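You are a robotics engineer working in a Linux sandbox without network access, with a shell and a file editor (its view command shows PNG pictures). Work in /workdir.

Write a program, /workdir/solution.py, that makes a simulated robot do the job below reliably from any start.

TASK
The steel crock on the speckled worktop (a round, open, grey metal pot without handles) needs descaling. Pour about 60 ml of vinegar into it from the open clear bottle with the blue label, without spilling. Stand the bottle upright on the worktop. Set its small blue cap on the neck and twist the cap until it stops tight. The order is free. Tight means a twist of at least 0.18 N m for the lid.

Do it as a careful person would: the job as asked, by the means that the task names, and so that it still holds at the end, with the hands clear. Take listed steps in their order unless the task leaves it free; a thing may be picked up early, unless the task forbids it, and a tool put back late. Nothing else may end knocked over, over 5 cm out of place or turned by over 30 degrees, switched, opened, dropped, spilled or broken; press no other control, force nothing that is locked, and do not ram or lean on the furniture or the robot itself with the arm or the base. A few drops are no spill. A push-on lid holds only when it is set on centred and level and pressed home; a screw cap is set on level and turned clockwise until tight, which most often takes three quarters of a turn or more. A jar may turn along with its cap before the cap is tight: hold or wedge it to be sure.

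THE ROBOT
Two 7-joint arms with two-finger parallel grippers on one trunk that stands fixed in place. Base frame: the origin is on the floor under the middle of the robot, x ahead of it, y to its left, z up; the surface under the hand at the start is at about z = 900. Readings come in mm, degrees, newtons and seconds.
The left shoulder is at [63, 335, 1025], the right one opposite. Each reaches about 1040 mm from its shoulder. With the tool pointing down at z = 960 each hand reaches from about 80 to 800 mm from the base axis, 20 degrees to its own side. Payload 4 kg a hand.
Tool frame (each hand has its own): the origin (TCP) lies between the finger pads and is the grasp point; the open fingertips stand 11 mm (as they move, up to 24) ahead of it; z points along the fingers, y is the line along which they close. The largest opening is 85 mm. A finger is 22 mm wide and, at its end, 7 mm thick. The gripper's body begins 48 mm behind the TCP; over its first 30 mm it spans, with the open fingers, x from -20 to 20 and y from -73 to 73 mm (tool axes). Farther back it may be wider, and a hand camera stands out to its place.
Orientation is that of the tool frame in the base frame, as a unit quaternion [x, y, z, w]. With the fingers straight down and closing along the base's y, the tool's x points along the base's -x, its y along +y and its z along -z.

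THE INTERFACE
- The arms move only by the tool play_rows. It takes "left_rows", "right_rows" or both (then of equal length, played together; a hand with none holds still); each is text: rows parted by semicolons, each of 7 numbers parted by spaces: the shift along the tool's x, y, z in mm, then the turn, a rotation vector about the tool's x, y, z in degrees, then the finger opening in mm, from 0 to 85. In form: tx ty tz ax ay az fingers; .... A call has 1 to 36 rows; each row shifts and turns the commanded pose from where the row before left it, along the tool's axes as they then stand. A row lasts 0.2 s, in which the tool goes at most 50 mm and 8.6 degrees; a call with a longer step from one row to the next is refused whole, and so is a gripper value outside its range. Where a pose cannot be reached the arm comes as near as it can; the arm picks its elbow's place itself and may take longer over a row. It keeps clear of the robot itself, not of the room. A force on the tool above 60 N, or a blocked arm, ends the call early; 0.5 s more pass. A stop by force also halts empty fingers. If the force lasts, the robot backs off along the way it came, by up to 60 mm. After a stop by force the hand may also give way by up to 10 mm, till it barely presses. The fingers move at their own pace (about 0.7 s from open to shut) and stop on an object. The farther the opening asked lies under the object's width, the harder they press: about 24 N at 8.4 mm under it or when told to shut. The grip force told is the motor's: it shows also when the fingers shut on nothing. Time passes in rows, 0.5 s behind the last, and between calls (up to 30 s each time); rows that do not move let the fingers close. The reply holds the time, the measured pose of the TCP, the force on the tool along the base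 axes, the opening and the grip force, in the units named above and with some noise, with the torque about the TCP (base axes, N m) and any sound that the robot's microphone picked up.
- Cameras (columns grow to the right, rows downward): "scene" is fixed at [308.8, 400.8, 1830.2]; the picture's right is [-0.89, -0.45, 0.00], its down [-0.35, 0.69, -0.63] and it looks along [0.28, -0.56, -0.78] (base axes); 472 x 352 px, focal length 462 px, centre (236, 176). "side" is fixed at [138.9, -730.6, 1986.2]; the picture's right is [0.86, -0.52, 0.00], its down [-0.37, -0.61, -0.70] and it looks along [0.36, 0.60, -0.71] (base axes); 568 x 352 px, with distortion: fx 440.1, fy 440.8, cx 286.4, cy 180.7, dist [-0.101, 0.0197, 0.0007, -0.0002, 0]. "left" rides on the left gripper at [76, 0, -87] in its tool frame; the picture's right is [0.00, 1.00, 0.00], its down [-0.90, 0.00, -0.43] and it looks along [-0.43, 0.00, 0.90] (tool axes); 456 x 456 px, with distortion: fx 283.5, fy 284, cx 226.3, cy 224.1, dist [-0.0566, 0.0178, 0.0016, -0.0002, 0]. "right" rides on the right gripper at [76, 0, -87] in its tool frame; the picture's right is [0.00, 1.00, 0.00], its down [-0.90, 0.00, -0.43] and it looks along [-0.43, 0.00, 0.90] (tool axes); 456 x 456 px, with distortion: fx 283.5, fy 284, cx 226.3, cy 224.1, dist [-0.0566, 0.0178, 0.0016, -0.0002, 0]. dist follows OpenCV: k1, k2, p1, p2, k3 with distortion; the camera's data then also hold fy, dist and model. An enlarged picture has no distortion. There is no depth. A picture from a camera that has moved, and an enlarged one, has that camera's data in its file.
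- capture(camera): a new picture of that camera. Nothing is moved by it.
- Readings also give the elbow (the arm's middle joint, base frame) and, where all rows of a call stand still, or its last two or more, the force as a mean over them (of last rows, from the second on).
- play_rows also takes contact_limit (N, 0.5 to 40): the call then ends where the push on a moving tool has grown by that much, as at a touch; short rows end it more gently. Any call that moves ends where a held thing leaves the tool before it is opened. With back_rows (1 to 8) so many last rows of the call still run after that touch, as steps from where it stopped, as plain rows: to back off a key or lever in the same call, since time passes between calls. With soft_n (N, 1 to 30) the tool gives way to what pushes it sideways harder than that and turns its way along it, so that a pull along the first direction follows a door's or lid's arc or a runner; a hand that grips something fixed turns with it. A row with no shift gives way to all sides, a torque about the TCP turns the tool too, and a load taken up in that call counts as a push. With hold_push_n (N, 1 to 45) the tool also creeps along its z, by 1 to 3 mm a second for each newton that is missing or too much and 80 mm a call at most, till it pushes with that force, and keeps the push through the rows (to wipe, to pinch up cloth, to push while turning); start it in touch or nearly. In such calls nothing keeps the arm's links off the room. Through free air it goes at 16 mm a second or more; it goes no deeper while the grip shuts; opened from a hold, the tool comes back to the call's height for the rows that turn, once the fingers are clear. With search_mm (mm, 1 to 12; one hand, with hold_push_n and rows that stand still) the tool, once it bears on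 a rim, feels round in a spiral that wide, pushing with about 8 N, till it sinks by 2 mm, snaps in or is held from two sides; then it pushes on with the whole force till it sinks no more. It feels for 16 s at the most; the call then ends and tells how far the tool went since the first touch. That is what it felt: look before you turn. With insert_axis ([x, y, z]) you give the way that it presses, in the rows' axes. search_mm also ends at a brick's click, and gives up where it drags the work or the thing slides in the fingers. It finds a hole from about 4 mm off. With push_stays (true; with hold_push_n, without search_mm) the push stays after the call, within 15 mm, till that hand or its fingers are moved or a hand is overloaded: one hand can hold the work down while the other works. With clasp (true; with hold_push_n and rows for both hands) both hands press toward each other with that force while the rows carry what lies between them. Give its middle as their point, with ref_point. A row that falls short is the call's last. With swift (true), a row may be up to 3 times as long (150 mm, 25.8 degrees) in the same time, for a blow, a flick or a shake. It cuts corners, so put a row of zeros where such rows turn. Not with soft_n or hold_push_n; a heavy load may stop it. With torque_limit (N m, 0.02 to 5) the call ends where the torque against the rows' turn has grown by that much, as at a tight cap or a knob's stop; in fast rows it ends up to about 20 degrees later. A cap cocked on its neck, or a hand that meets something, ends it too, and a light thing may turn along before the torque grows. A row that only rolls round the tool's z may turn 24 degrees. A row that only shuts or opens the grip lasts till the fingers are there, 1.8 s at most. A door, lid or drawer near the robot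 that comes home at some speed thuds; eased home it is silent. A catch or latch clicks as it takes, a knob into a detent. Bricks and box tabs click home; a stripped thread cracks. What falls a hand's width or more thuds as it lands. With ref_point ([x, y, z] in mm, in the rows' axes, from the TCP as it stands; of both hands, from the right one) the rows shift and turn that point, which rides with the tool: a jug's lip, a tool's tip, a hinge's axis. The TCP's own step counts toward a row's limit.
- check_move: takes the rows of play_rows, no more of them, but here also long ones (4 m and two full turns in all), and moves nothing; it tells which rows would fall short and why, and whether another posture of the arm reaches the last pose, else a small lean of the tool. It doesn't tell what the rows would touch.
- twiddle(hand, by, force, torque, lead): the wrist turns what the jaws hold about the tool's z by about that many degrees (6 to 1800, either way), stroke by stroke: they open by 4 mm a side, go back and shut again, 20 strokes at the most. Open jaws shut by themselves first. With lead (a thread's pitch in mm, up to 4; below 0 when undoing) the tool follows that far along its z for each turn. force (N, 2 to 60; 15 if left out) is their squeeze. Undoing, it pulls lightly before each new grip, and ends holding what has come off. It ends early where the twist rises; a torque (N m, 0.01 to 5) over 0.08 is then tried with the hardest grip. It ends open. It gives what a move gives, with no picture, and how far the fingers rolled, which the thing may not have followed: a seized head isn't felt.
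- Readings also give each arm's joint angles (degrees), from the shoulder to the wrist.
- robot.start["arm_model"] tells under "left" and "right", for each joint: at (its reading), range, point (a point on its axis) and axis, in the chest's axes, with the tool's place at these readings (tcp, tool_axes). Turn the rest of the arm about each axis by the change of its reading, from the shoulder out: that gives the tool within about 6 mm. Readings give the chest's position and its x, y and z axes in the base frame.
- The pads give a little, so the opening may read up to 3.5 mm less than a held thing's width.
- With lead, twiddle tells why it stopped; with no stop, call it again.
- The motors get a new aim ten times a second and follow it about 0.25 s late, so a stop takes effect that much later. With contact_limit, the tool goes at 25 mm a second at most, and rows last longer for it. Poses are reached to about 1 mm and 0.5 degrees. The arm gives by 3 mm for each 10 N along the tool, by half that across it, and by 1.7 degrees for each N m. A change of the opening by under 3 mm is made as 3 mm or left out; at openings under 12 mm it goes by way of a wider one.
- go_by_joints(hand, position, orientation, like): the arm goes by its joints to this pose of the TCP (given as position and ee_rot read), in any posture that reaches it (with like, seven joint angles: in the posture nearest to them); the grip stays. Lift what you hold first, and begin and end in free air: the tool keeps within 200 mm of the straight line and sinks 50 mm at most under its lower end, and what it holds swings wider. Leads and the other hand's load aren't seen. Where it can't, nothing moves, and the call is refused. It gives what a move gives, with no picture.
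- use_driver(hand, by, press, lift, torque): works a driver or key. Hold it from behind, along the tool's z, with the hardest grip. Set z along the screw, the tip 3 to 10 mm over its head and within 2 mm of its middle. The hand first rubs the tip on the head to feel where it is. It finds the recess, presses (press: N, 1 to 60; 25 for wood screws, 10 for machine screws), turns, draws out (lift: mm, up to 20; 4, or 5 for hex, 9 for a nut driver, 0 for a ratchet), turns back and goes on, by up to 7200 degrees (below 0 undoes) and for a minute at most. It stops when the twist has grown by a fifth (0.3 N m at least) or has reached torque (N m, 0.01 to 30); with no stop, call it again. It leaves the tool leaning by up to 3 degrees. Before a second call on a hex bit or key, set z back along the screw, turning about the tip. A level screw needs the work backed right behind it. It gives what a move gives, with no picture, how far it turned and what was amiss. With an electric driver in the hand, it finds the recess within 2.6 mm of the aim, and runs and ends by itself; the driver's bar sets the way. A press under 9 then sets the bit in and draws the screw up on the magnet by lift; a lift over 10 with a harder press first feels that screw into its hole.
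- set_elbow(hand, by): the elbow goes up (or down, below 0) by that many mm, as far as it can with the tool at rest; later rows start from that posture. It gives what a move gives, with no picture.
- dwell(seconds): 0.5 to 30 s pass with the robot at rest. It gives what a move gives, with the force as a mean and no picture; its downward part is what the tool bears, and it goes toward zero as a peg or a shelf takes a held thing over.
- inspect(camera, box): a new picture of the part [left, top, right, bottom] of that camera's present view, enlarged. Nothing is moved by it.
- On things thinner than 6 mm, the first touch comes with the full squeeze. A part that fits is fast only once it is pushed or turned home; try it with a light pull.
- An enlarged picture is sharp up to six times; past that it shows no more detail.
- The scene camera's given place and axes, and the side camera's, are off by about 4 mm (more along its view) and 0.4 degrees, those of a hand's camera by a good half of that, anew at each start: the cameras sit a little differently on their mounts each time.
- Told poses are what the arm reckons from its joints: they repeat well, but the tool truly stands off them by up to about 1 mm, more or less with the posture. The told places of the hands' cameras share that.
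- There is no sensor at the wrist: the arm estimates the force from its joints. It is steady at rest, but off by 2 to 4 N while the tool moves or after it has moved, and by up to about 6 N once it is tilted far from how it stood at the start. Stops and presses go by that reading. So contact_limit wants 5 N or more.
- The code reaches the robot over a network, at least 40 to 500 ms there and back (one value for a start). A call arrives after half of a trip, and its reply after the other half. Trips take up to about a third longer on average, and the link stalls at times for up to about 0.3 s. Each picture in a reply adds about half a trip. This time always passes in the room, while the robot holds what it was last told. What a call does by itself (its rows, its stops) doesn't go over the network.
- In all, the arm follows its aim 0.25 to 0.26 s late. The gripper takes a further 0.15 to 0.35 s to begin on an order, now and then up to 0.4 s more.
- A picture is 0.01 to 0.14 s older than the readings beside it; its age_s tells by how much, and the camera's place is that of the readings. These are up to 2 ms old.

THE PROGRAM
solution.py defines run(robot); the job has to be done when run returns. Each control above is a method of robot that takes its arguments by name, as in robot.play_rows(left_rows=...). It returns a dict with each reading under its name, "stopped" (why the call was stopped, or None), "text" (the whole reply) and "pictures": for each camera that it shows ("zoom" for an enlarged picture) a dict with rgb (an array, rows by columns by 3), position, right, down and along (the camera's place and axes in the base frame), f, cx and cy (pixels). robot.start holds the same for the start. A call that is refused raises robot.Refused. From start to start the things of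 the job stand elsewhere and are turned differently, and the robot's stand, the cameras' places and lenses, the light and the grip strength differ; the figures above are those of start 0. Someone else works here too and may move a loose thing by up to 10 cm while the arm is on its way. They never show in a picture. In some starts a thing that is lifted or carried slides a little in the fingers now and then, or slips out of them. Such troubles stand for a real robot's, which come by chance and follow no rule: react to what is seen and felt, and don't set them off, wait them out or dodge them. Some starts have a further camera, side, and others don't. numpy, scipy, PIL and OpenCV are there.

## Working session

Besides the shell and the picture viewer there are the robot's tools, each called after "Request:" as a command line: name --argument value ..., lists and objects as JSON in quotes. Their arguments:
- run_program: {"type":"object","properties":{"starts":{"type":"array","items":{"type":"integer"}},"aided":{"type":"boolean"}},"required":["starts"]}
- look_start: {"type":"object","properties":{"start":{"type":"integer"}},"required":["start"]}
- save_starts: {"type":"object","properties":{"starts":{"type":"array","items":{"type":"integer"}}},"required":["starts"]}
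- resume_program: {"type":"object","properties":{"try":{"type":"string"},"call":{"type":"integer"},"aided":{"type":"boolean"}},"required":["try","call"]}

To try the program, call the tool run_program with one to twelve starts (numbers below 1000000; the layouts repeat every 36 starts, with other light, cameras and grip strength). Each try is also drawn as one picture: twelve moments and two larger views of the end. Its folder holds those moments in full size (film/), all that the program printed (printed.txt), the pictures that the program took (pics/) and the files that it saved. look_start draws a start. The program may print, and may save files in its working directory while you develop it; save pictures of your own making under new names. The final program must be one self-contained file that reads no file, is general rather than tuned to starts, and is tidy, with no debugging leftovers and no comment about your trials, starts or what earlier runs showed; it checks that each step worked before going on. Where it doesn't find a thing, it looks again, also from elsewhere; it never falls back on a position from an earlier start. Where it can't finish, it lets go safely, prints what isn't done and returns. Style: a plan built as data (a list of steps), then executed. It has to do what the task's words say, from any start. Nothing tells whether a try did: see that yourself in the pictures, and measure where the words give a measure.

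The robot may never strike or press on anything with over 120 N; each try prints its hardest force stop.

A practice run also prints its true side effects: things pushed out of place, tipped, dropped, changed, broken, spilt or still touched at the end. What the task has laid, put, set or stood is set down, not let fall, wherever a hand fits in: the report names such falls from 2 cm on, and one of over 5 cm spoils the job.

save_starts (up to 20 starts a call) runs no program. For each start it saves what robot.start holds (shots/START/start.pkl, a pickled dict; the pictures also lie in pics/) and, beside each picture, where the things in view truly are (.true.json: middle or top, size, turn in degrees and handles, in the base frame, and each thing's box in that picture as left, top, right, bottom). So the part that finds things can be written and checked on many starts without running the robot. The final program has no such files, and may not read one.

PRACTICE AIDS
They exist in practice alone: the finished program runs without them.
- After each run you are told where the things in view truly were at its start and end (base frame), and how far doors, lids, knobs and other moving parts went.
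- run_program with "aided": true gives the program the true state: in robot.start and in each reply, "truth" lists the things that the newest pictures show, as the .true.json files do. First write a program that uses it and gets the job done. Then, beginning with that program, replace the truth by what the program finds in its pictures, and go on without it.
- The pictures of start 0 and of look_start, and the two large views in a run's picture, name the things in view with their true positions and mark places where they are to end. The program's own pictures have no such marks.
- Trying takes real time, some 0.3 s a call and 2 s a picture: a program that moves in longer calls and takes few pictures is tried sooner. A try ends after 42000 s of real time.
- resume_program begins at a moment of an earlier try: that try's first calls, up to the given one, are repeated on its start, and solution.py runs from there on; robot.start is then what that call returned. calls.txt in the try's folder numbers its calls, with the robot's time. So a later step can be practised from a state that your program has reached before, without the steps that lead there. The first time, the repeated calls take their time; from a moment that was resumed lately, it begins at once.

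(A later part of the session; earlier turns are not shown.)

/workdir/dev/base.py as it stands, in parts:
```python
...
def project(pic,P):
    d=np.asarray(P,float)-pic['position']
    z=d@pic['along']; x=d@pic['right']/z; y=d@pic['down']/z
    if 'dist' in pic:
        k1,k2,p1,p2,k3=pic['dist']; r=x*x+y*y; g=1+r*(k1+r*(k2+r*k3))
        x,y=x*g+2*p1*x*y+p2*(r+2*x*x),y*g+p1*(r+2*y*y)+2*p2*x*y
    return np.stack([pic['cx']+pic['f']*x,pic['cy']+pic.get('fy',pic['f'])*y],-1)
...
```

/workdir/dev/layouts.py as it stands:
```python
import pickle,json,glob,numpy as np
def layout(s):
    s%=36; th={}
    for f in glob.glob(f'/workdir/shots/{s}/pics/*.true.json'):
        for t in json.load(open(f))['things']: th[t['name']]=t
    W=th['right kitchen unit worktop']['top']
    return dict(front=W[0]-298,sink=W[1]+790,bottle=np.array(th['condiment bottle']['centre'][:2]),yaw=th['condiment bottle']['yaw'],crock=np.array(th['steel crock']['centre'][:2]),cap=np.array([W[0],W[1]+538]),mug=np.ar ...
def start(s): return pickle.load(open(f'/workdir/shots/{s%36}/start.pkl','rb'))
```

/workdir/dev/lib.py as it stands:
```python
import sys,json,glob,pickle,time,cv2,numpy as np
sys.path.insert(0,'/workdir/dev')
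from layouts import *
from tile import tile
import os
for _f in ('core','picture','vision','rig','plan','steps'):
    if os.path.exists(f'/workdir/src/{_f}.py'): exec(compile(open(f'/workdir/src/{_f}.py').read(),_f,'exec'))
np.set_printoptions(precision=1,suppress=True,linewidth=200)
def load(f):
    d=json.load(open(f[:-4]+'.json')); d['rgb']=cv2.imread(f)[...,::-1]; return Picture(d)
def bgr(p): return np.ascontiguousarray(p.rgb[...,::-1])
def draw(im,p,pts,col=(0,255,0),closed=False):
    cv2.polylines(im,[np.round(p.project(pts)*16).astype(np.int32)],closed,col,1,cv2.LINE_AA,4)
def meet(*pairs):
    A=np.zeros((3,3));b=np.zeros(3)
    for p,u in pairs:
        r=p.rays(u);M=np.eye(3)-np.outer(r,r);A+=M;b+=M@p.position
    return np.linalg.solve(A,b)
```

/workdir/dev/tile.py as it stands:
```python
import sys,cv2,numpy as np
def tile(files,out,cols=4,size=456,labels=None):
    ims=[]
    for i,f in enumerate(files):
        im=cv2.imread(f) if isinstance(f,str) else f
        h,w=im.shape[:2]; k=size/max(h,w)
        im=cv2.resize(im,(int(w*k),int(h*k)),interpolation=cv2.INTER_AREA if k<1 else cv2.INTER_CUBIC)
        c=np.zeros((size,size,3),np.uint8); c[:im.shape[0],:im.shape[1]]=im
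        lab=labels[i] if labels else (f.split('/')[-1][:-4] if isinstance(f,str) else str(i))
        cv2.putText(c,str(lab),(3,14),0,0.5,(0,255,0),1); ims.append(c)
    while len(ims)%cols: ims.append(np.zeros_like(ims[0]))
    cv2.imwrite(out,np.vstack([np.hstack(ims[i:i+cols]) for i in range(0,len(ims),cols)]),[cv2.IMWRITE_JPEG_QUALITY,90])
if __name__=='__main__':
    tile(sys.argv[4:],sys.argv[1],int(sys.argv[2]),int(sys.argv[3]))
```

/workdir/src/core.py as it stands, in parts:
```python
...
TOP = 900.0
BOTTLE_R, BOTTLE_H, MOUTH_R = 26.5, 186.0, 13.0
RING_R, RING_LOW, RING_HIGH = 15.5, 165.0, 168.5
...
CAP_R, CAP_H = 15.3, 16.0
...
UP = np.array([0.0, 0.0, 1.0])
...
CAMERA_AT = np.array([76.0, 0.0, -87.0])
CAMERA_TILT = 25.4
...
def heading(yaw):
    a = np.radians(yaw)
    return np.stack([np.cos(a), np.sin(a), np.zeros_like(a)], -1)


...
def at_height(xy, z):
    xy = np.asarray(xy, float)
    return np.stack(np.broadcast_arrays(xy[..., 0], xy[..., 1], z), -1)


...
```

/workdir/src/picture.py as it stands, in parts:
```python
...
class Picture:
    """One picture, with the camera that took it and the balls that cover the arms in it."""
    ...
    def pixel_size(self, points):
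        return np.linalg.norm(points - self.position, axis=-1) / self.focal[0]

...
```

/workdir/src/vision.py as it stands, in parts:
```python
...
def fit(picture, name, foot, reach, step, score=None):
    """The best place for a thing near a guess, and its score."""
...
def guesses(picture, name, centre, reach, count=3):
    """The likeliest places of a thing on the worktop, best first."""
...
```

```bash
cd /workdir; cat > dev/m2.py <<'E'
from lib import *
ims=[];labs=[]
for run in sorted(glob.glob('/workdir/runs/020_*')):
    for d in pickle.load(open(run+'/pics.pkl','rb')):
        t=d['lid']['tilt']
        if d['tag']!='whole' and (abs(t)<10 or abs(t)>170):
            p=Picture(d['data']); c=p.project(np.array(d['lid']['centre']));h=int(24/p.pixel_size(np.array(d['lid']['centre'])))
            im=cv2.getRectSubPix(bgr(p),(2*h,2*h),tuple(map(float,c)))
            ims.append(im);labs.append(f"{run[-4:]} {d['tag']} {t:.0f}")
print(len(ims))
tile(ims,'/workdir/v/a.png',8,180,labs)
E
cd dev && python m2.py
```

```text
52
```

View /workdir/v/a.png

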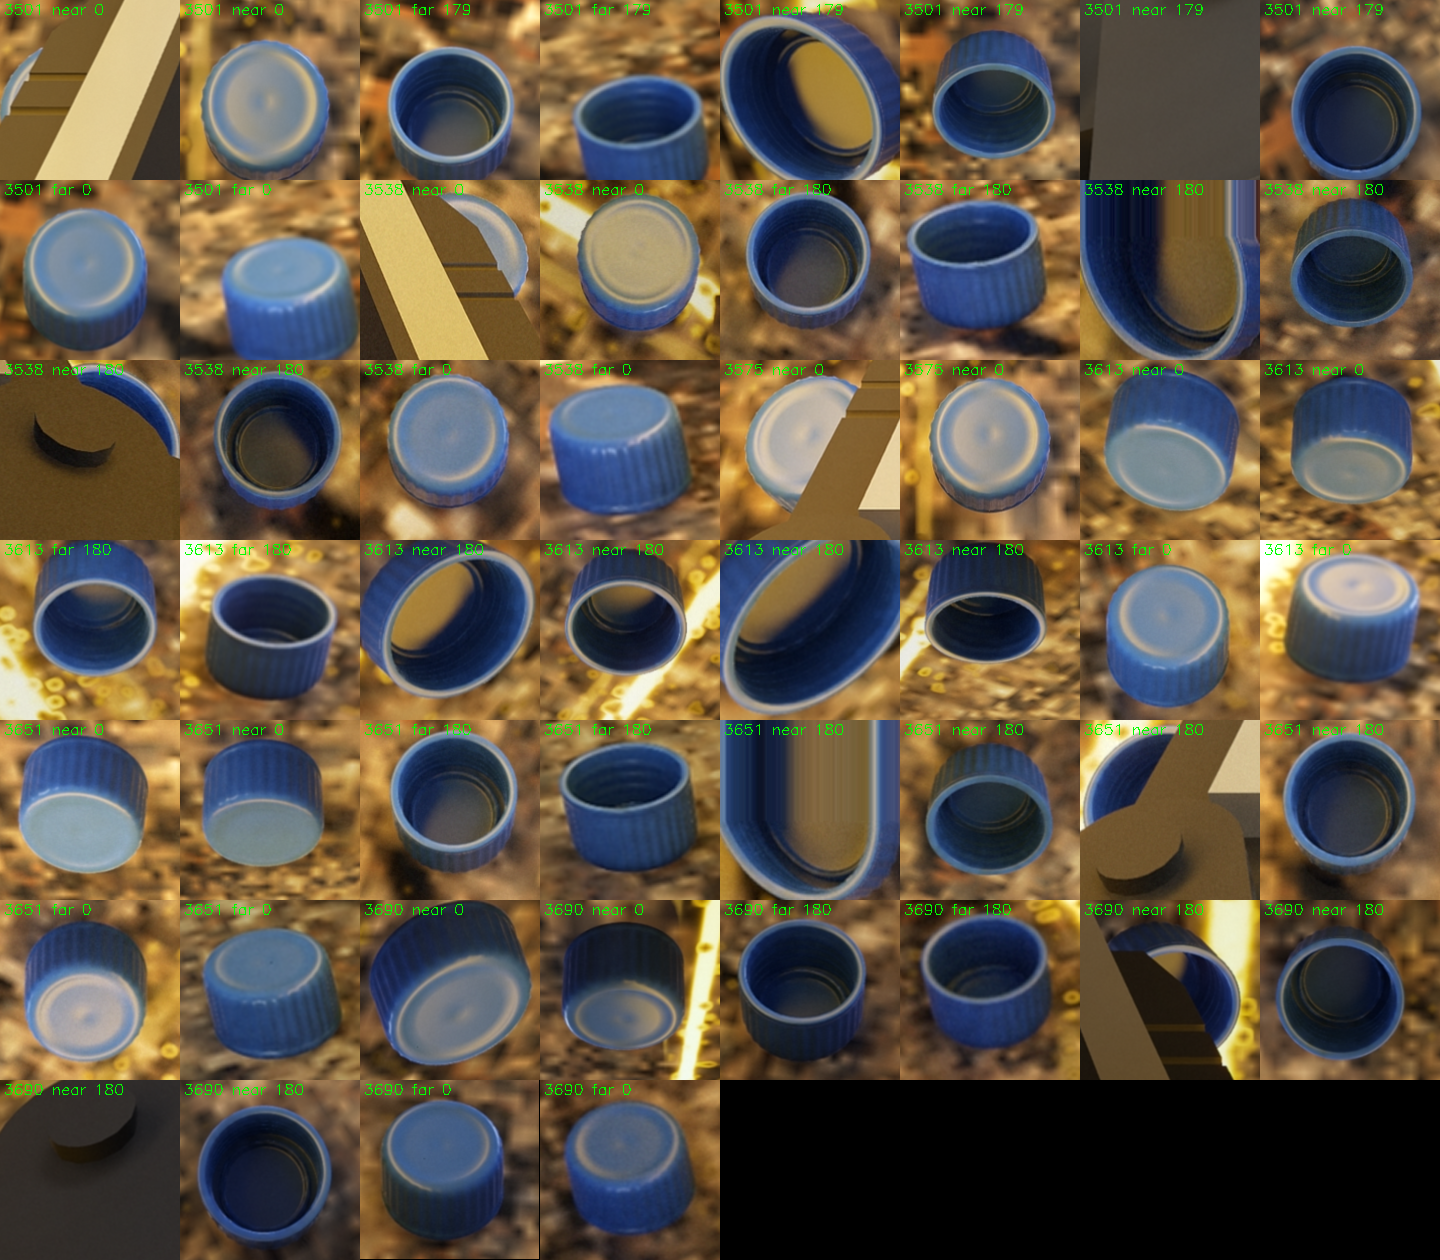

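```bash
cd /workdir; sed -n 1,75p src/core.py; grep -n "def pinching" -A32 src/core.py; sed -n 215,240p runs/026_start5326/calls.txt
```

```text
"""Pour 60 ml of vinegar into the steel crock, stand the bottle up and screw its cap on.

One hand (the holder) takes the bottle from the side, reads the level with its camera and tilts
the bottle to the angle at which 60 ml less stay in it. The other hand (the helper) watches the
crock, then fetches the cap and twists it on while the holder steadies the bottle.
Lengths are in mm, angles in degrees, places in the base frame.
"""
from collections import Counter, namedtuple
from functools import cached_property, partial

import cv2
import numpy as np
from scipy import ndimage
from scipy.spatial.transform import Rotation

# The things.
TOP = 900.0
BOTTLE_R, BOTTLE_H, MOUTH_R = 26.5, 186.0, 13.0
RING_R, RING_LOW, RING_HIGH = 15.5, 165.0, 168.5
LABEL_HIGH = 82.0
CAP_R, CAP_H = 15.3, 16.0
CROCK_R, CROCK_H = 58.0, 125.0
CLUTTER_H = 95.0
SIZE = {"bottle": (BOTTLE_R, BOTTLE_H), "crock": (CROCK_R, CROCK_H), "cap": (CAP_R, CAP_H)}

# The cap's lower edge over the worktop: on the bottle's rim, and sunk onto the thread.
CAP_ON_RIM, CAP_SEATED = BOTTLE_H, 175.0

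# The vinegar: ml in the upright bottle by level, and ml that stay in it by tilt.
WANTED_ML = 60.0
ML_BY_LEVEL = [8, 41, 114], [0, 66, 206]
TILT_BY_ML = [0, 2, 7, 14, 31, 41, 61, 98, 134, 168, 192, 206], [102, 100, 98.3, 96, 93.5, 92, 90, 87, 84, 81, 78, 75]

# The furniture, from the worktop's front edge and the sink's near edge.
WORKTOP_DEPTH = 596.0
CABINET_FROM, CABINET_Z = 285.0, 1465.0
TAP_FROM, TAP_SIDE, TAP_Z = 325.0, 210.0, 1270.0

# How the bottle and the cap are held and carried.
GRIP_PITCH, GRIP_HEIGHT = 10.0, 58.0
LOW_LIFT, HIGH_LIFT = 35.0, CROCK_H + 30
READY_ROLL, FULL_ROLL = 60.0, 106.0
OPEN, CAP_OPEN, CAP_LOOSE, SHUT = 85.0, 56.0, 44.0, 0.0
CAP_HOVER, PULL = 45.0, 12.0
FIRST_TURN, STROKE = 15.0, 120.0
ALL_ROUND = np.arange(-180, 180, 30)
ROWS_A_CALL = 24

UP = np.array([0.0, 0.0, 1.0])
OTHER = {"left": "right", "right": "left"}
SIDE = {"left": 1.0, "right": -1.0}
CAMERA_AT = np.array([76.0, 0.0, -87.0])
CAMERA_TILT = 25.4


class Failed(Exception):
    """A step could not be done; `back` names the step to go on from, if not the usual one."""

    def __init__(self, why, back=None):
        super().__init__(why)
        self.back = back


# ---------------------------------------------------------------- geometry

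def unit(v):
    v = np.asarray(v, float)
    return v / np.linalg.norm(v, axis=-1, keepdims=True)


def heading(yaw):
    a = np.radians(yaw)
    return np.stack([np.cos(a), np.sin(a), np.zeros_like(a)], -1)


168:def pinching(foot, yaw, pitch=90.0):
169-    """The helper's pose round a level cap, with the fingertips just over its lower edge."""
170-    axes = tool_axes(yaw, pitch)
171-    return foot + UP * (9.5 + 11 * np.abs(np.cos(np.radians(pitch))))[..., None] - 15 * axes[..., 2], axes
172-
173-
174-def laying(spot, yaw, pitch):
175-    """The helper's pose with a cap that it has turned over just above the worktop."""
176-    axes = tool_axes(yaw, pitch)
177-    return at_height(spot, TOP + CAP_R) - 17 * axes[..., 2], axes
178-
179-
180-def over_ring(bottle, yaw, pitch):
181-    """The helper's pose from which the ring on the bottle's neck shows beside the held cap."""
182-    axes = tool_axes(yaw, pitch)
183-    return at_height(bottle, TOP + RING_HIGH) - axes @ [15.0, 0.0, 78.0], axes
184-
185-
186-# ---------------------------------------------------------------- the arms and the room
187-
188-def hand_balls(opening):
189-    """Balls that cover the gripper, its camera and the wrist's camera housing."""
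190-    w = opening / 2
191-    balls = np.array([
192-        [0, 0, -135, 44], [0, 0, -92, 42], [-42, 0, -95, 20], [76, 0, -87, 22], [55, 0, -108, 16],
193-        [52, 25, -162, 28], [52, -25, -162, 28], [0, 46, -64, 24], [0, -46, -64, 24],
194-        [0, w + 14, -38, 18], [0, -w - 14, -38, 18], [0, w + 2, -12, 12], [0, -w - 2, -12, 12],
195-        [0, w + 2, 8, 11], [0, -w - 2, 8, 11]], float)
196-    return balls[:, :3], balls[:, 3]
197-
198-
199-class Arm:
200-    """Kinematics of one arm, for many postures at once."""
215 569.6 s inspect
216 571.8 s play_rows
217 575.2 s play_rows
218 592.7 s play_rows
219 595.0 s play_rows
220 596.7 s play_rows
221 602.5 s play_rows
222 605.2 s play_rows
223 608.6 s play_rows
224 610.3 s play_rows
225 614.3 s play_rows
226 615.8 s play_rows
227 619.6 s play_rows
```

```bash
cd /workdir; cat > dev/m3.py <<'E'
from lib import *
R='/workdir/runs/026_start5326/pics/'
for h in 'left','right':
    print(h, json.load(open(R+f'000_{h}.json')))
def toolpose(p,first,fp):
    # camera axes rows: right, down, along ; zoom keeps the axes
    M=first.axes@fp[1]   # cam axes in tool frame
    axes=p.axes.T@M      # tool axes in base
    off=fp[1].T@(first.position-fp[0])
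    return p.position-axes@off,axes
first=load(R+'000_left.png')
fa=Rotation.from_quat([0,1,0,0]).as_matrix()
fp=(first.position-fa@CAMERA_AT,fa)
ims=[]
p=load(R+'202_zoom.png'); g=guesses(p,'cap',(477,-90),(24,24),1); print('202',g)
cap=g[0][0]
p=load(R+'206_zoom.png'); tp,ta=toolpose(p,first,fp); f,s=fit(p,'cap',cap,(8,8,0),2); print('206',tp,f,s,'held',ta.T@(f-tp)); held=ta.T@(f-tp)
def outl(im,p,f,col):
    for z in 0,CAP_H: draw(im,p,f+heading(np.arange(0,360,10))*CAP_R+UP*z,col,True)
im=bgr(p).copy(); outl(im,p,f,(0,255,0)); ims.append(im)
for a in 211,220,229,238,247,256:
    p=load(R+f'{a}_zoom.png'); tp,ta=toolpose(p,first,fp); foot=tp+ta@held
    f,s=fit(p,'cap',foot,(8,8,0),2); print(a,tp,'shift',f-foot,s)
    im=bgr(p).copy(); outl(im,p,f,(0,255,0)); outl(im,p,foot,(0,0,255))
    if a<230: ims.append(im)
    bottle=at_height(tp+ta@[15,0,78],TOP)
    p=load(R+f'{a+1}_zoom.png'); n,s=fit(p,'bottle',bottle,(16,16,0),2); print('   neck',bottle,n,s)
    im=bgr(p).copy()
    for z in RING_LOW,RING_HIGH: draw(im,p,n+heading(np.arange(0,360,10))*RING_R+UP*z,(0,255,0),True)
    draw(im,p,n+heading(np.arange(0,360,10))*MOUTH_R+UP*BOTTLE_H,(0,0,255),True)
    if a<240 and a!=229: ims.append(im)
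tile(ims,'/workdir/v/a.png',3,456)
E
cd dev && python m3.py
```

```text
left {'position': [279.1, 128.6, 1322.7], 'right': [0.0022, 1.0, 0.0011], 'down': [0.9034, -0.0025, 0.4288], 'along': [0.4288, 0.0001, -0.9034], 'f': 283.5, 'cx': 226.3, 'cy': 224.1, 'fy': 284.0, 'dist': [-0.0566, 0.0178, 0.0016, -0.0002, 0], 'model': 'radial', 'age_s': 0.073}
right {'position': [219.2, -590.2, 1322.2], 'right': [0.0002, 1.0, -0.0001], 'down': [0.9032, -0.0001, 0.4291], 'along': [0.4291, -0.0002, -0.9032], 'f': 283.5, 'cx': 226.3, 'cy': 224.1, 'fy': 284.0, 'dist': [-0.0566, 0.0178, 0.0016, -0.0002, 0], 'model': 'radial', 'age_s': 0.084}
202 [(array([474.5, -87.5, 900. ]), np.float32(0.9427111))]
206 [476.  -86.4 926.3] [477.8 -84.  900. ] 0.82156974 held [-1.2 -2.6 26.3]
211 [ 445.5  217.6 1146.2] shift [-9.8  0.2  0. ] 0.42552224
   neck [460.4 217.4 900. ] [457.7 217.9 900. ] 0.47808462
220 [ 446.   217.1 1147.5] shift [-10.    0.2   0. ] 0.43826613
   neck [460.7 217.4 900. ] [456.7 217.6 900. ] 0.6775804
229 [ 445.7  217.8 1146.8] shift [-10.2  -3.8   0. ] 0.35636696
   neck [460.1 217.7 900. ] [456.4 217.7 900. ] 0.69005615
238 [ 446.1  218.2 1146.9] shift [-10.2  -3.8   0. ] 0.3690482
   neck [461.  218.3 900. ] [457. 218. 900.] 0.5191066
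247 [ 445.6  218.4 1147.1] shift [-5.5 -2.5  0. ] 0.32978943
   neck [460.2 218.1 900. ] [457.2 217.8 900. ] 0.6901433
256 [ 446.4  218.3 1146.6] shift [-4.5  1.8  0. ] 0.32561338
   neck [461.3 218.7 900. ] [457. 218. 900.] 0.6029807
```

View /workdir/v/a.png

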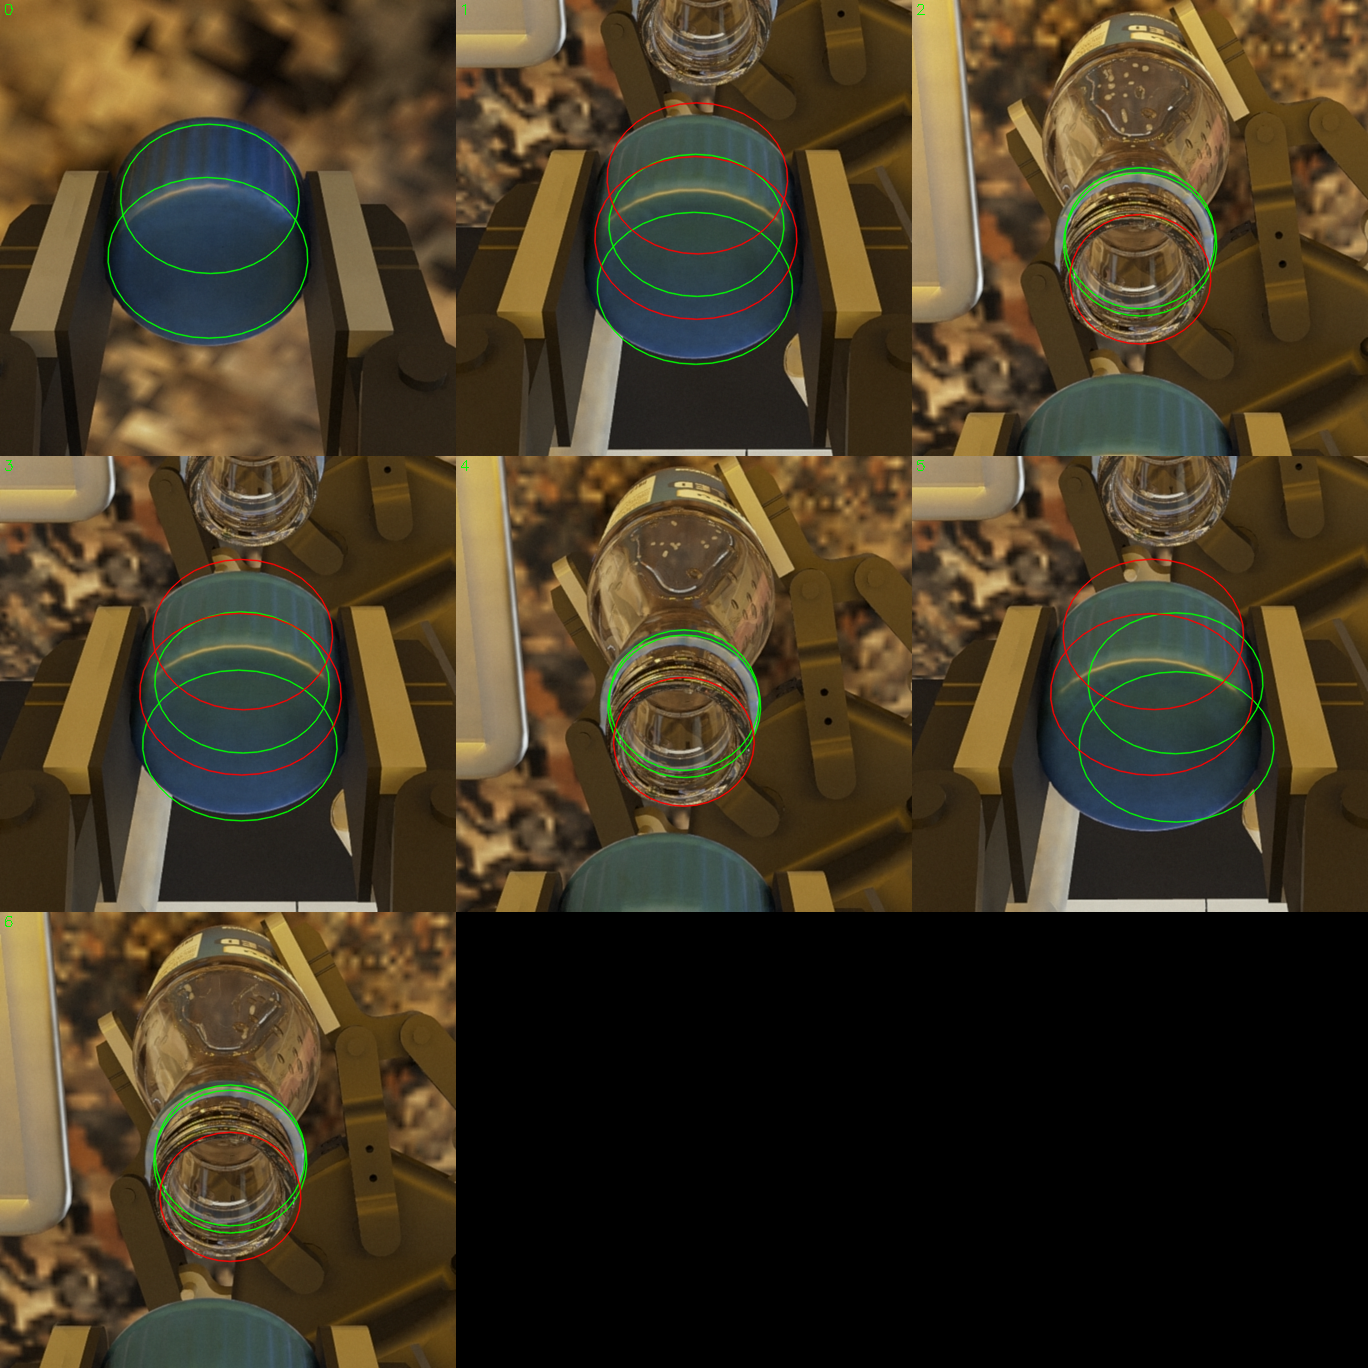

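View /workdir/runs/026_start5326/film.png

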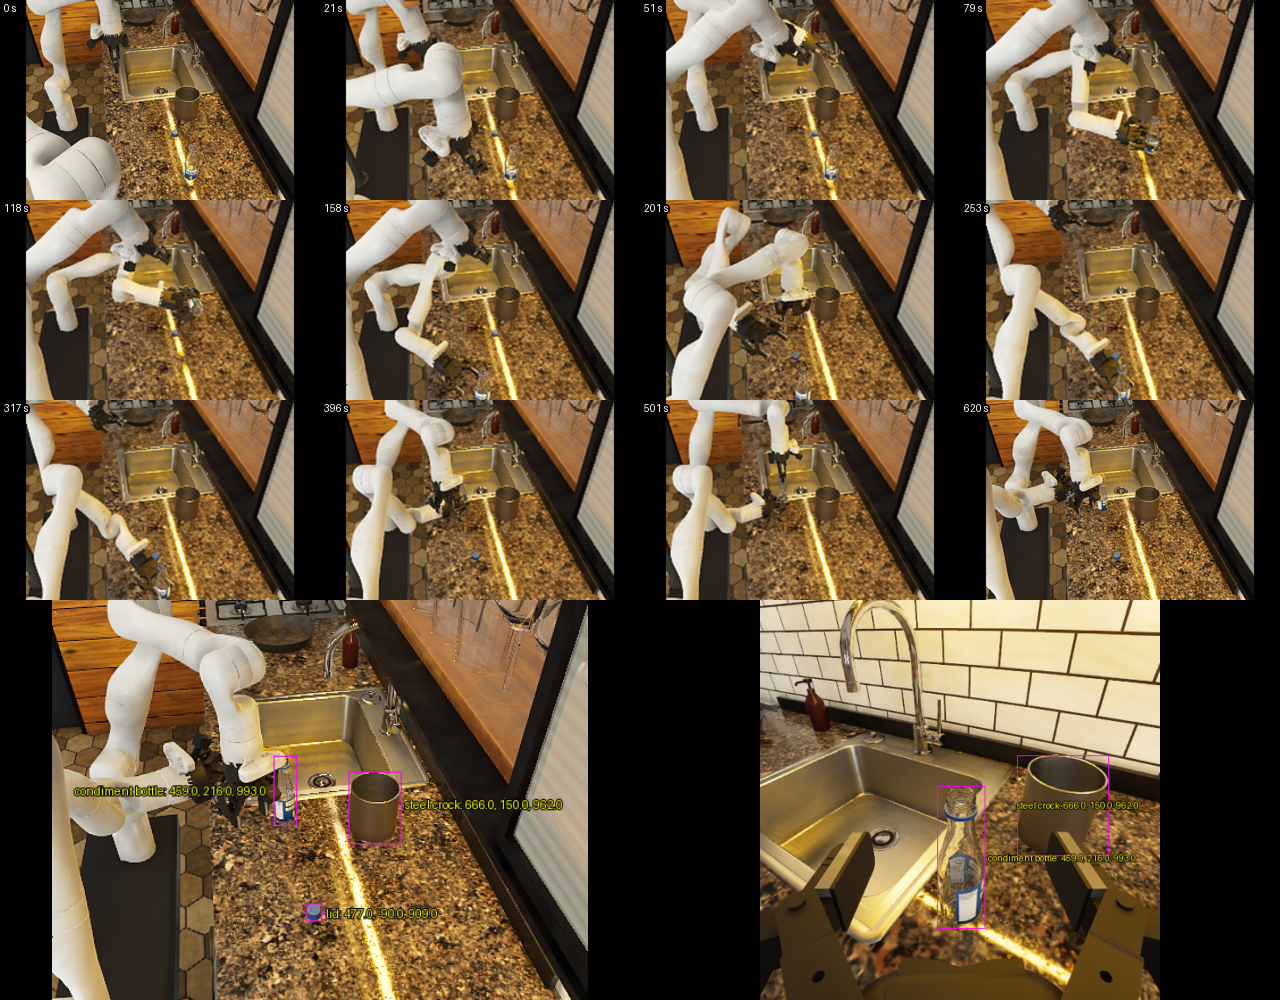

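```bash
cd /workdir; cat dev/wrap.py dev/dry.py dev/trouble.py dev/trouble2.py; cat runs/025_start4604/diag.txt | cut -c1-200 | tail -50; ls runs/025_start4604/pics | wc -l; ls runs/019*/pics | wc -l;  ls runs/023*/pics | wc -l
```

```text
# ======== dev wrapper ========
import pickle, time, traceback
np.set_printoptions(precision=1, suppress=True, linewidth=200)
NAMES = {"bottle": "condiment bottle", "crock": "steel crock", "cap": "lid"}
_run = run
def run(robot):
    T, log, pics, out = {}, [], [], open('diag.txt', 'w')
    def say(*a): print(len(log), *a, file=out, flush=True)
    def note(r):
        for t in r.get('truth') or []:
            if t['name'] in T and t['name'] in ('steel crock', 'mug') and np.linalg.norm(np.subtract(t['centre'], T[t['name']]['centre'])) > 4: say('TRUE MOVE', t['name'], T[t['name']]['centre'], t['centre'])
            T[t['name']] = t
    def true(name):
        t = T.get(NAMES[name]); return np.array(t['centre'], float) - UP * {'bottle': 93, 'crock': 62, 'cap': 9}[name] if t else np.full(3, np.nan)
    note(robot.start)
    call = Rig.call
    def logged(self, name, **k):
        t0 = time.time()
        try: r = call(self, name, **k)
        except Failed as e: say('REFUSED', np.array(k.get('like', 0)), str(e)[:150]); raise
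        log.append((name, k, {a: b for a, b in r.items() if a != 'pictures'}, time.time() - t0)); note(r)
        for a in r:
            if 'first touch' in a: say('since touch', r[a])
        if r.get('stopped'): say('stop:', k.get('contact_limit'), r['stopped'][:70], r['left_ft_force'], r['right_ft_force'], 'bottle', true('bottle'), T.get(NAMES['bottle'], {}).get('tilt'))
        for a in r:
            if 'out of reach' in a: say('SHORT', str(r[a])[:100])
        return r
    Rig.call = logged
    def spy(owner, name, show):
        f = getattr(owner, name) if owner else globals()[name]
        def g(*a, **k):
            r = f(*a, **k); s = show(r, *a, **k)
            if s: say(name, *s)
            return r
        setattr(owner, name, g) if owner else globals().__setitem__(name, g)
    spy(Scene, 'sight', lambda r, s, hand, name, p=None: (hand, name, r, (s.place[name] - true(name))[:2] if name in s.place else ''))
    spy(None, 'guesses', lambda r, p, name, c, reach, n: reach[0] < 50 and (name, ['%.2f' % g[1] for g in r]))
    spy(Scene, 'judge_cap', lambda r, s, p, g: ((r[0] - true('cap'))[:2], '%.2f' % r[1], s.cap_top, '%.0f' % bearing(s.cap_top), len(s.cap_views), 'true', T.get('lid', {}).get('yaw'), T.get('lid', {}).get('tilt')))
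    spy(Job, 'turn_cap_over', lambda r, j: [{k: np.round(j.cap_route[k], 1).tolist() for k in ('yaw', 'pitch', 'swivel', 'tip', 'spot', 'safe')}])
    spy(Scene, 'look_from', lambda r, s, hand, side, *a: not r and (hand, side, 'NO VIEW'))
    spy(Worktop, '__init__', lambda r, w, p: (w.front, w.sink, np.array(w.clutter).round().tolist(), 'true', T.get('right kitchen unit worktop', {}).get('top'), T.get('mug', {}).get('centre')))
    spy(None, 'label_shift', lambda r, p, foot: ('%.1f %.2f' % r, 'true', true('bottle') - foot, 'tilt', T.get(NAMES['bottle'], {}).get('tilt')))
    spy(None, 'level_scores', lambda r, p, foot: (LEVELS[r.argmax()], '%.2f' % r.max()))
    spy(None, 'find_surface', lambda r, s: ('%.1f %.2f' % r, 'ml %.0f' % np.interp(r[0], *ML_BY_LEVEL)))
    spy(Job, 'choose_hand', lambda r, j, plan: (r[0], 'safe %.2f' % r[1]['safe'], r[1].get('grasp_yaw'), r[1].get('yaw'), r[1].get('side'), r[1].get('lift')))
    spy(Job, 'set_down', lambda r, j, route: (route['spot'], route['yaw'], route['lift'], 'tcp', j.rig.pose(j.holder)[0]))
    spy(Job, 'cap_shift', lambda r, j: ('off', r, 'true off', true('cap') - j.rig.pose(j.helper)[0] - j.rig.pose(j.helper)[1] @ j.cap_held))
    spy(Job, 'cap_takes', lambda r, j: (r, 'F', j.rig.now[j.helper + '_ft_force'][2], j.rig.now[j.holder + '_ft_force'][2], 'cap-bottle', true('cap') - true('bottle')))
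    spy(Job, 'cap_on_neck', lambda r, j, hand, s: (r[0] - true('cap'), '%.2f' % r[1]))
    spy(Job, 'find_cap_axis', lambda r, j: (r - true('cap'), true('cap') - true('bottle')))
    spy(Job, 'stroke', lambda r, j, *a: ('%.0f' % r[0], r[1], 'w', j.rig.width(j.helper), 'F', j.rig.now[j.helper + '_ft_force']))
    _fit = fit
    def fit_spy(p, name, foot, reach, step, *a):
        r = _fit(p, name, foot, reach, step, *a)
        if reach[0] > 6: say('fit', name, r[0] - true(name), '%.2f' % r[1])
        return r
    globals()['fit'] = fit_spy
    for i, step in enumerate(PLAN):
        def do(job, step=step):
            say('==', step.name, 't', job.rig.now['t'], 'real %.0f' % (time.time() - began))
            try: step.do(job)
            except Failed as e: say('FAILED', e); raise
            if step.name == 'take the cap': say({k: job.cap_route[k] for k in ('yaw', 'pitch', 'neck_yaw', 'safe')})
        PLAN[i] = step._replace(do=do)
    if DRY:
        TILT_BY_ML[1][:] = [72] * 12
        surface = find_surface
        globals()['find_surface'] = lambda s: (surface(s)[0], 99)
    began = time.time()
    try: _run(robot)
    except Exception: say(traceback.format_exc()); raise
    finally:
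        say('end', {n: (true(n), T.get(NAMES[n], {}).get('tilt')) for n in NAMES}, 'real %.0f' % (time.time() - began))
        pickle.dump(log, open('log.pkl', 'wb'))
DRY = True


# ======== dev: emulate slips to exercise the recovery ========
_take_cap, _carry = Job.take_cap, Job.carry
_state = Counter()
def _seed(job): return int(abs(job.rig.robot.start['left_joint angles'][0]) * 10 + job.rig.robot.start['pictures']['left']['rgb'].sum())
def take_cap(job):
    _take_cap(job)
    _state['cap'] += 1
    if _state['cap'] == 1:
        p, axes = job.rig.pose(job.helper)
        job.rig.slide(job.helper, (p - UP * 40, axes @ Rotation.from_rotvec([0, [-20, 20][_seed(job) % 2], 0], degrees=True).as_matrix()))
        job.rig.fingers(job.helper, 45); job.rig.fingers(job.helper, SHUT)
        job.check_cap()
def carry(job, *goals, **k):
    if 'contact_limit' in k and job.rig.pose(job.holder)[0][2] < 1000:
        _state['leg'] += 1
        if _state['leg'] == 1 + _seed(job) // 2 % 2:
            print('EMULATED SLIDE'); job.rig.fingers(job.holder, 56); job.rig.fingers(job.holder, SHUT)
    return _carry(job, *goals, **k)
_init = Job.__init__
def init(job, robot): _init(job, robot); job.poured = True
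Job.__init__ = init
Job.carry = carry
PLAN[:] = [s._replace(do=take_cap) if s.name == 'take the cap' else s._replace(tries=2) if 'right way' in s.name else s._replace(tries=1) if 'find' in s.name else s for s in PLAN]


# ======== dev: skip the pour, and aim the first seating wrongly ========
_init = Job.__init__
def init(job, robot): _init(job, robot); job.poured = True
Job.__init__ = init
_shift = Job.cap_shift
def cap_shift(job):
    seed = int(job.rig.robot.start['pictures']['left']['rgb'].sum())
    off = _shift(job)
    if not job.mishaps['seat'] and seed % 3: 
        print('AIM OFF', (0, 6, 9)[seed % 3]); off = off + 2 * heading(float(seed % 360)) * (0, 6, 9)[seed % 3]
    return off
Job.cap_shift = cap_shift
54 label_shift -1.0 0.70 true [ 0.1  0.7 -0.8] tilt 0
54 level_scores 39.5 1.08
56 label_shift -1.5 0.93 true [-0.  -0.7 -0.4] tilt 0
56 level_scores 40.5 0.95
57 stop: 6 stopped in row 19 (right hand): the force on the tool changed by as mu [-0.5, 1.7, -0.1] [3.5, 1.8, -2.6] bottle [517. 171. 900.] 0
58 set_down [517.  170.    0.4] 15.0 35.0 tcp [516.7 169.8 958.7]
58 == steady the bottle t 99.2 real 622
61 guesses bottle ['0.75']
61 sight right bottle True [0.1 0. ]
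63 == take the cap t 107.1 real 663
68 guesses cap ['0.96']
68 sight left cap True [2.  3.2]
72 fit cap [3.5 3.8 0. ] 0.76
74 {'yaw': np.float64(-150.0), 'pitch': np.float64(102.0), 'neck_yaw': np.float64(-150.0), 'safe': np.float64(1.3304271965296626)}
74 == set the cap on the neck t 127.0 real 804
76 fit cap [0.1 2.4 0.1] 0.53
76 cap_shift off [14.5  4.   0. ] true off [-2.8 -3.6 -0.1]
77 fit bottle [1.4 3.2 0. ] 0.75
79 stop: 6 stopped in row 7 (left hand): the force on the tool changed by as much [0.7, -0.5, 1.9] [3.7, 1.6, -0.9] bottle [517. 171. 900.] 0
80 since touch [0.9, -0.1, 0.0]
82 cap_takes False F -0.4 0.6 cap-bottle [ -8.  -1. 193.]
82 FAILED the cap did not take on the thread
82 == take the cap t 154.6 real 1003
82 {'yaw': np.float64(-150.0), 'pitch': np.float64(102.0), 'neck_yaw': np.float64(-150.0), 'safe': np.float64(1.3304271965296626)}
82 == set the cap on the neck t 154.6 real 1003
84 fit cap [0.4 2.1 0.4] 0.51
84 cap_shift off [-2.8 -1.2  0. ] true off [-3.2 -3.3 -0.4]
85 fit bottle [1.6 3.  0. ] 0.76
87 stop: 6 stopped in row 8 (left hand): the force on the tool changed by as much [-0.8, -0.4, 1.3] [3.5, 1.4, 0.6] bottle [517. 171. 900.] 0
88 since touch [4.1, 0.9, -11.5]
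88 stop: None stopped in row 2 (left hand): it sank and bears again, or is held from [-0.3, -0.7, 1.6] [4.4, 0.0, 0.5] bottle [517. 171. 900.] 0
91 cap_takes True F -3.0 1.0 cap-bottle [  0.   0. 174.]
91 == twist the cap tight t 173.8 real 1141
95 fit cap [1.9 2.5 1. ] 0.57
95 cap_on_neck [1.9 2.5 1. ] 0.57
97 fit cap [-3.4 -1.   1. ] 0.66
97 cap_on_neck [-3.4 -1.   1. ] 0.66
97 find_cap_axis [ 0.2 -0.8  1. ] [  0.   0. 174.]
101 stroke 121 False w 31.2 F [0.9, 1.8, 4.6]
105 stroke 120 False w 31.6 F [1.0, 2.1, 4.3]
109 stop: None stopped in row 3 (left hand): the torque grew by the amount asked; the [0.1, 0.2, 0.0] [3.9, 0.6, 0.1] bottle [517. 170. 900.] 0
109 stroke 7 True w 31.2 F [0.1, 0.2, 0.0]
113 stop: None stopped in row 2 (left hand): the torque grew by the amount asked; the [0.4, 0.6, 0.0] [2.8, 1.3, -0.1] bottle [517. 170. 900.] 0
113 stroke 3 True w 31.6 F [0.4, 0.6, 0.0]
117 stop: None stopped in row 4 (left hand): the torque grew by the amount asked; the [0.0, -0.6, 1.2] [4.6, 1.8, 0.0] bottle [517. 170. 900.] 0
117 stroke 5 True w 31.2 F [0.0, -0.6, 1.2]
117 == let go t 221.2 real 1356
122 fit cap [-8.6 -2.2  4. ] 0.90
122 cap_on_neck [-8.6 -2.2  4. ] 0.90
122 end {'bottle': (array([517., 170., 900.]), 0), 'crock': (array([749.,  10., 900.]), 0), 'cap': (array([ 517.,  170., 1071.]), 0)} real 1393
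90
0
1299ls: cannot access 'runs/019*/pics': No such file or directory
```

```bash
cd /workdir; cat > dev/h1.py <<'E'
from lib import *
import re
def toolpose(p):
    t=np.radians(CAMERA_TILT)
    M=np.array([[0,1,0],[-np.cos(t),0,-np.sin(t)],[-np.sin(t),0,np.cos(t)]])
    axes=p.axes.T@M
    return p.position-axes@CAMERA_AT,axes
def held_pics():
    out=[]
    for run in sorted(glob.glob('/workdir/runs/02[1-9]_*')+glob.glob('/workdir/runs/03[0-9]_*')):
        seq=[]
        for f in sorted(glob.glob(run+'/pics/*_zoom.json')):
            d=json.load(open(f))
            if 700<d['f']<950 and d['cy']<150 and abs(d['cx']-228)<60 and d['along'][2]<-0.6: seq.append(f[:-5]+'.png')
        out.append((run,seq))
    return out
if __name__=='__main__':
    for run,seq in held_pics():
        print(run[-13:],[(f[-12:-9],round(toolpose(load(f))[0][2])) for f in seq])
E
cd dev; python h1.py
```

```text
021_start3735 [('110', 924), ('136', 926), ('141', 1141), ('145', 1101), ('150', 1114), ('152', 1113)]
021_start3774 [('007', 1235), ('159', 926), ('179', 925), ('197', 925), ('214', 924), ('241', 925), ('258', 924), ('275', 925), ('296', 923), ('313', 924), ('333', 924), ('350', 927), ('374', 924), ('391', 924), ('408', 925), ('425', 925), ('440', 924), ('456', 925), ('472', 924), ('488', 924), ('504', 924), ('524', 924), ('544', 925), ('561', 924), ('586', 924), ('606', 924), ('623', 923), ('645', 924)]
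021_start3813 [('148', 926)]
021_start3850 [('004', 1236), ('141', 927), ('221', 925), ('265', 925), ('270', 1147), ('274', 1100), ('278', 1115)]
021_start3856 [('002', 1235), ('141', 924), ('253', 925), ('273', 924), ('290', 924), ('308', 927), ('325', 924), ('368', 923), ('386', 924), ('427', 924), ('445', 924)]
021_start3914 [('004', 1236), ('158', 926), ('174', 927), ('198', 925), ('252', 924), ('256', 1146), ('261', 1098), ('265', 1113)]
021_start3955 [('161', 1222)]
021_start3967 [('107', 924), ('223', 925)]
021_start4005 [('126', 924), ('134', 1146), ('139', 1098), ('143', 1113), ('145', 1115)]
021_start4044 [('002', 1236), ('147', 925), ('199', 926), ('221', 926), ('262', 925), ('286', 928), ('323', 927), ('372', 925), ('389', 926), ('408', 927), ('443', 928), ('468', 973)]
021_start4087 [('090', 929), ('188', 926), ('218', 925), ('241', 924), ('261', 926), ('291', 924), ('311', 924), ('326', 923), ('341', 971), ('346', 927), ('357', 972), ('361', 928), ('377', 972), ('381', 927), ('397', 971), ('401', 926), ('413', 971), ('417', 927), ('432', 971), ('436', 927), ('448', 972), ('452', 927), ('483', 971), ('487', 926), ('506', 924), ('519', 972), ('523', 928), ('534', 972), ('538', 927)]
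021_start4125 [('166', 926), ('231', 972), ('235', 928), ('252', 925), ('270', 925), ('294', 925), ('311', 924), ('335', 926), ('352', 926), ('382', 926), ('405', 925), ('421', 925), ('437', 925), ('461', 924), ('476', 925), ('500', 926), ('516', 924), ('531', 926), ('548', 925), ('571', 925)]
022_start3735 [('071', 924), ('103', 927), ('191', 925), ('211', 926)]
022_start3774 [('007', 1235), ('080', 923), ('138', 927), ('309', 923), ('322', 924), ('327', 1145), ('331', 1097), ('335', 1114), ('337', 1114)]
022_start3813 [('085', 924)]
022_start3850 [('004', 1236), ('108', 924), ('158', 926), ('187', 926), ('241', 925), ('245', 1146), ('250', 1099), ('254', 1113), ('256', 1115)]
022_start3856 [('002', 1235), ('120', 924), ('160', 927), ('291', 925), ('295', 1147), ('300', 1099)]
022_start3914 [('004', 1236), ('168', 926), ('202', 926), ('230', 926)]
022_start3955 [('187', 927), ('216', 926), ('351', 924), ('372', 972), ('376', 927), ('380', 1135), ('385', 1102)]
022_start3967 [('078', 923), ('116', 926), ('172', 924), ('176', 1146), ('181', 1098), ('185', 1114), ('187', 1113)]
022_start4005 [('097', 924), ('195', 925), ('227', 925), ('251', 927), ('302', 926), ('384', 927), ('388', 1142), ('393', 1102), ('397', 1115)]
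022_start4044 [('002', 1236), ('124', 925), ('160', 927), ('239', 925), ('243', 1146), ('248', 1111), ('252', 1146), ('256', 1111), ('260', 1146), ('264', 1099)]
022_start4087 [('126', 928), ('239', 925), ('243', 1147), ('248', 1100)]
022_start4125 [('082', 923), ('224', 924), ('229', 1145), ('234', 1098), ('239', 1114), ('241', 1114)]
023_start4238 [('003', 1236), ('101', 973), ('106', 928), ('111', 1132), ('116', 1102), ('121', 1114), ('123', 1113)]
023_start4248 [('009', 1235), ('121', 925), ('126', 1146), ('131', 1098), ('136', 1114), ('138', 1114)]
023_start4287 [('139', 926), ('171', 927), ('195', 926), ('220', 925), ('280', 926), ('285', 1148), ('290', 1101), ('294', 1113), ('296', 1114)]
023_start4325 [('008', 1235), ('105', 928), ('110', 1144), ('115', 1103), ('119', 1114)]
023_start4366 [('114', 925), ('119', 1147), ('124', 1099), ('128', 1114), ('130', 1114)]
023_start4407 [('109', 926), ('114', 1140), ('119', 1101), ('123', 1114), ('125', 1113)]
023_start4451 [('003', 1236), ('104', 926), ('108', 1141), ('114', 1100), ('118', 1113), ('120', 1113)]
023_start4477 [('009', 1235), ('110', 924), ('115', 1146), ('119', 1098), ('124', 1113), ('126', 1113)]
023_start4520 [('010', 1235), ('117', 927), ('122', 1141), ('127', 1102), ('133', 1114)]
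023_start4564 [('135', 926), ('139', 1147), ('144', 1101), ('148', 1114), ('150', 1113)]
023_start4604 [('002', 1237), ('007', 1235), ('102', 927), ('107', 1147), ('112', 1101), ('123', 1146)]
023_start4643 [('167', 927), ('172', 1141), ('177', 1100), ('182', 1115), ('184', 1115)]
024_start4604 [('002', 1237), ('007', 1235), ('090', 927), ('095', 1147), ('103', 1149), ('110', 1148), ('117', 1148), ('124', 1148), ('131', 1148)]
024_start4681 [('007', 1235), ('117', 923), ('122', 1145), ('129', 1145), ('136', 1147), ('143', 1146), ('150', 1146), ('157', 1146)]
024_start4718 [('007', 1235), ('088', 926), ('093', 1146), ('100', 1147), ('107', 1147), ('118', 1115), ('121', 1115)]
024_start4756 [('132', 924), ('136', 1145), ('144', 1146), ('151', 1146), ('162', 1114), ('164', 1114)]
024_start4795 [('007', 1235), ('074', 924), ('079', 1146), ('086', 1147), ('093', 1145), ('100', 1145), ('107', 1146), ('114', 1146)]
024_start4833 [('073', 923), ('078', 1145), ('085', 1145), ('092', 1146), ('099', 1146), ('106', 1146), ('113', 1145)]
024_start4871 [('071', 924), ('076', 1146), ('084', 1146), ('095', 1114), ('098', 1115)]
024_start4910 [('084', 923), ('089', 1145), ('096', 1146), ('103', 1145), ('113', 1113), ('115', 1114)]
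024_start4949 [('003', 1236), ('083', 926), ('088', 1147), ('095', 1147), ('102', 1146), ('113', 1114), ('116', 1113)]
024_start4987 [('002', 1236), ('092', 927), ('097', 1146), ('105', 1146), ('112', 1145), ('119', 1146), ('126', 1145), ('133', 1145)]
024_start5026 [('003', 1261), ('081', 924), ('086', 1147), ('093', 1147), ('100', 1147), ('107', 1146), ('114', 1146), ('121', 1147)]
024_start5065 [('106', 925), ('111', 1146), ('118', 1145), ('125', 1145), ('132', 1146), ('139', 1146), ('146', 1144)]
025_start4604 [('002', 1237), ('007', 1235), ('090', 927), ('095', 1149), ('105', 1148), ('118', 1116), ('121', 1115)]
025_start4681 [('007', 1235), ('121', 925), ('126', 1145), ('135', 1146), ('147', 1114), ('150', 1114)]
025_start4718 [('007', 1235), ('088', 926), ('093', 1147), ('102', 1147), ('112', 1147), ('124', 1115), ('127', 1115)]
025_start4756 [('131', 925), ('136', 1145), ('146', 1146), ('158', 1113), ('160', 1114)]
025_start4795 [('007', 1235), ('074', 924), ('079', 1146), ('092', 1113), ('095', 1114)]
025_start4833 [('073', 923), ('078', 1145), ('092', 1113), ('094', 1115)]
025_start4871 [('070', 924), ('076', 1145), ('085', 1146), ('098', 1113), ('101', 1115)]
025_start4910 [('082', 924), ('089', 1145), ('098', 1145), ('111', 1113), ('113', 1113)]
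025_start4949 [('003', 1236), ('081', 926), ('086', 1147), ('096', 1147), ('109', 1114), ('112', 1114)]
025_start4987 [('002', 1236), ('096', 928), ('101', 1146), ('113', 1114), ('116', 1114)]
025_start5026 [('003', 1261), ('106', 925), ('111', 1147), ('120', 1147), ('132', 1115), ('135', 1115)]
025_start5065 [('106', 924), ('111', 1146), ('123', 1113), ('126', 1113)]
026_start5112 [('010', 1236), ('117', 924), ('122', 1145), ('133', 1114), ('135', 1113)]
026_start5151 [('003', 1237), ('004', 1237), ('014', 1251), ('124', 926), ('187', 926), ('211', 926), ('270', 924), ('274', 1146), ('285', 1113), ('287', 1113)]
026_start5194 [('013', 1252), ('113', 926), ('118', 1147), ('129', 1114), ('131', 1113)]
026_start5239 [('002', 1236), ('113', 929), ('117', 1146), ('133', 1114)]
026_start5281 [('101', 924), ('106', 1146), ('119', 1114), ('122', 1114)]
026_start5326 [('004', 1236), ('105', 923), ('206', 926), ('211', 1146), ('220', 1147), ('229', 1147), ('238', 1147), ('247', 1147), ('256', 1147)]
```

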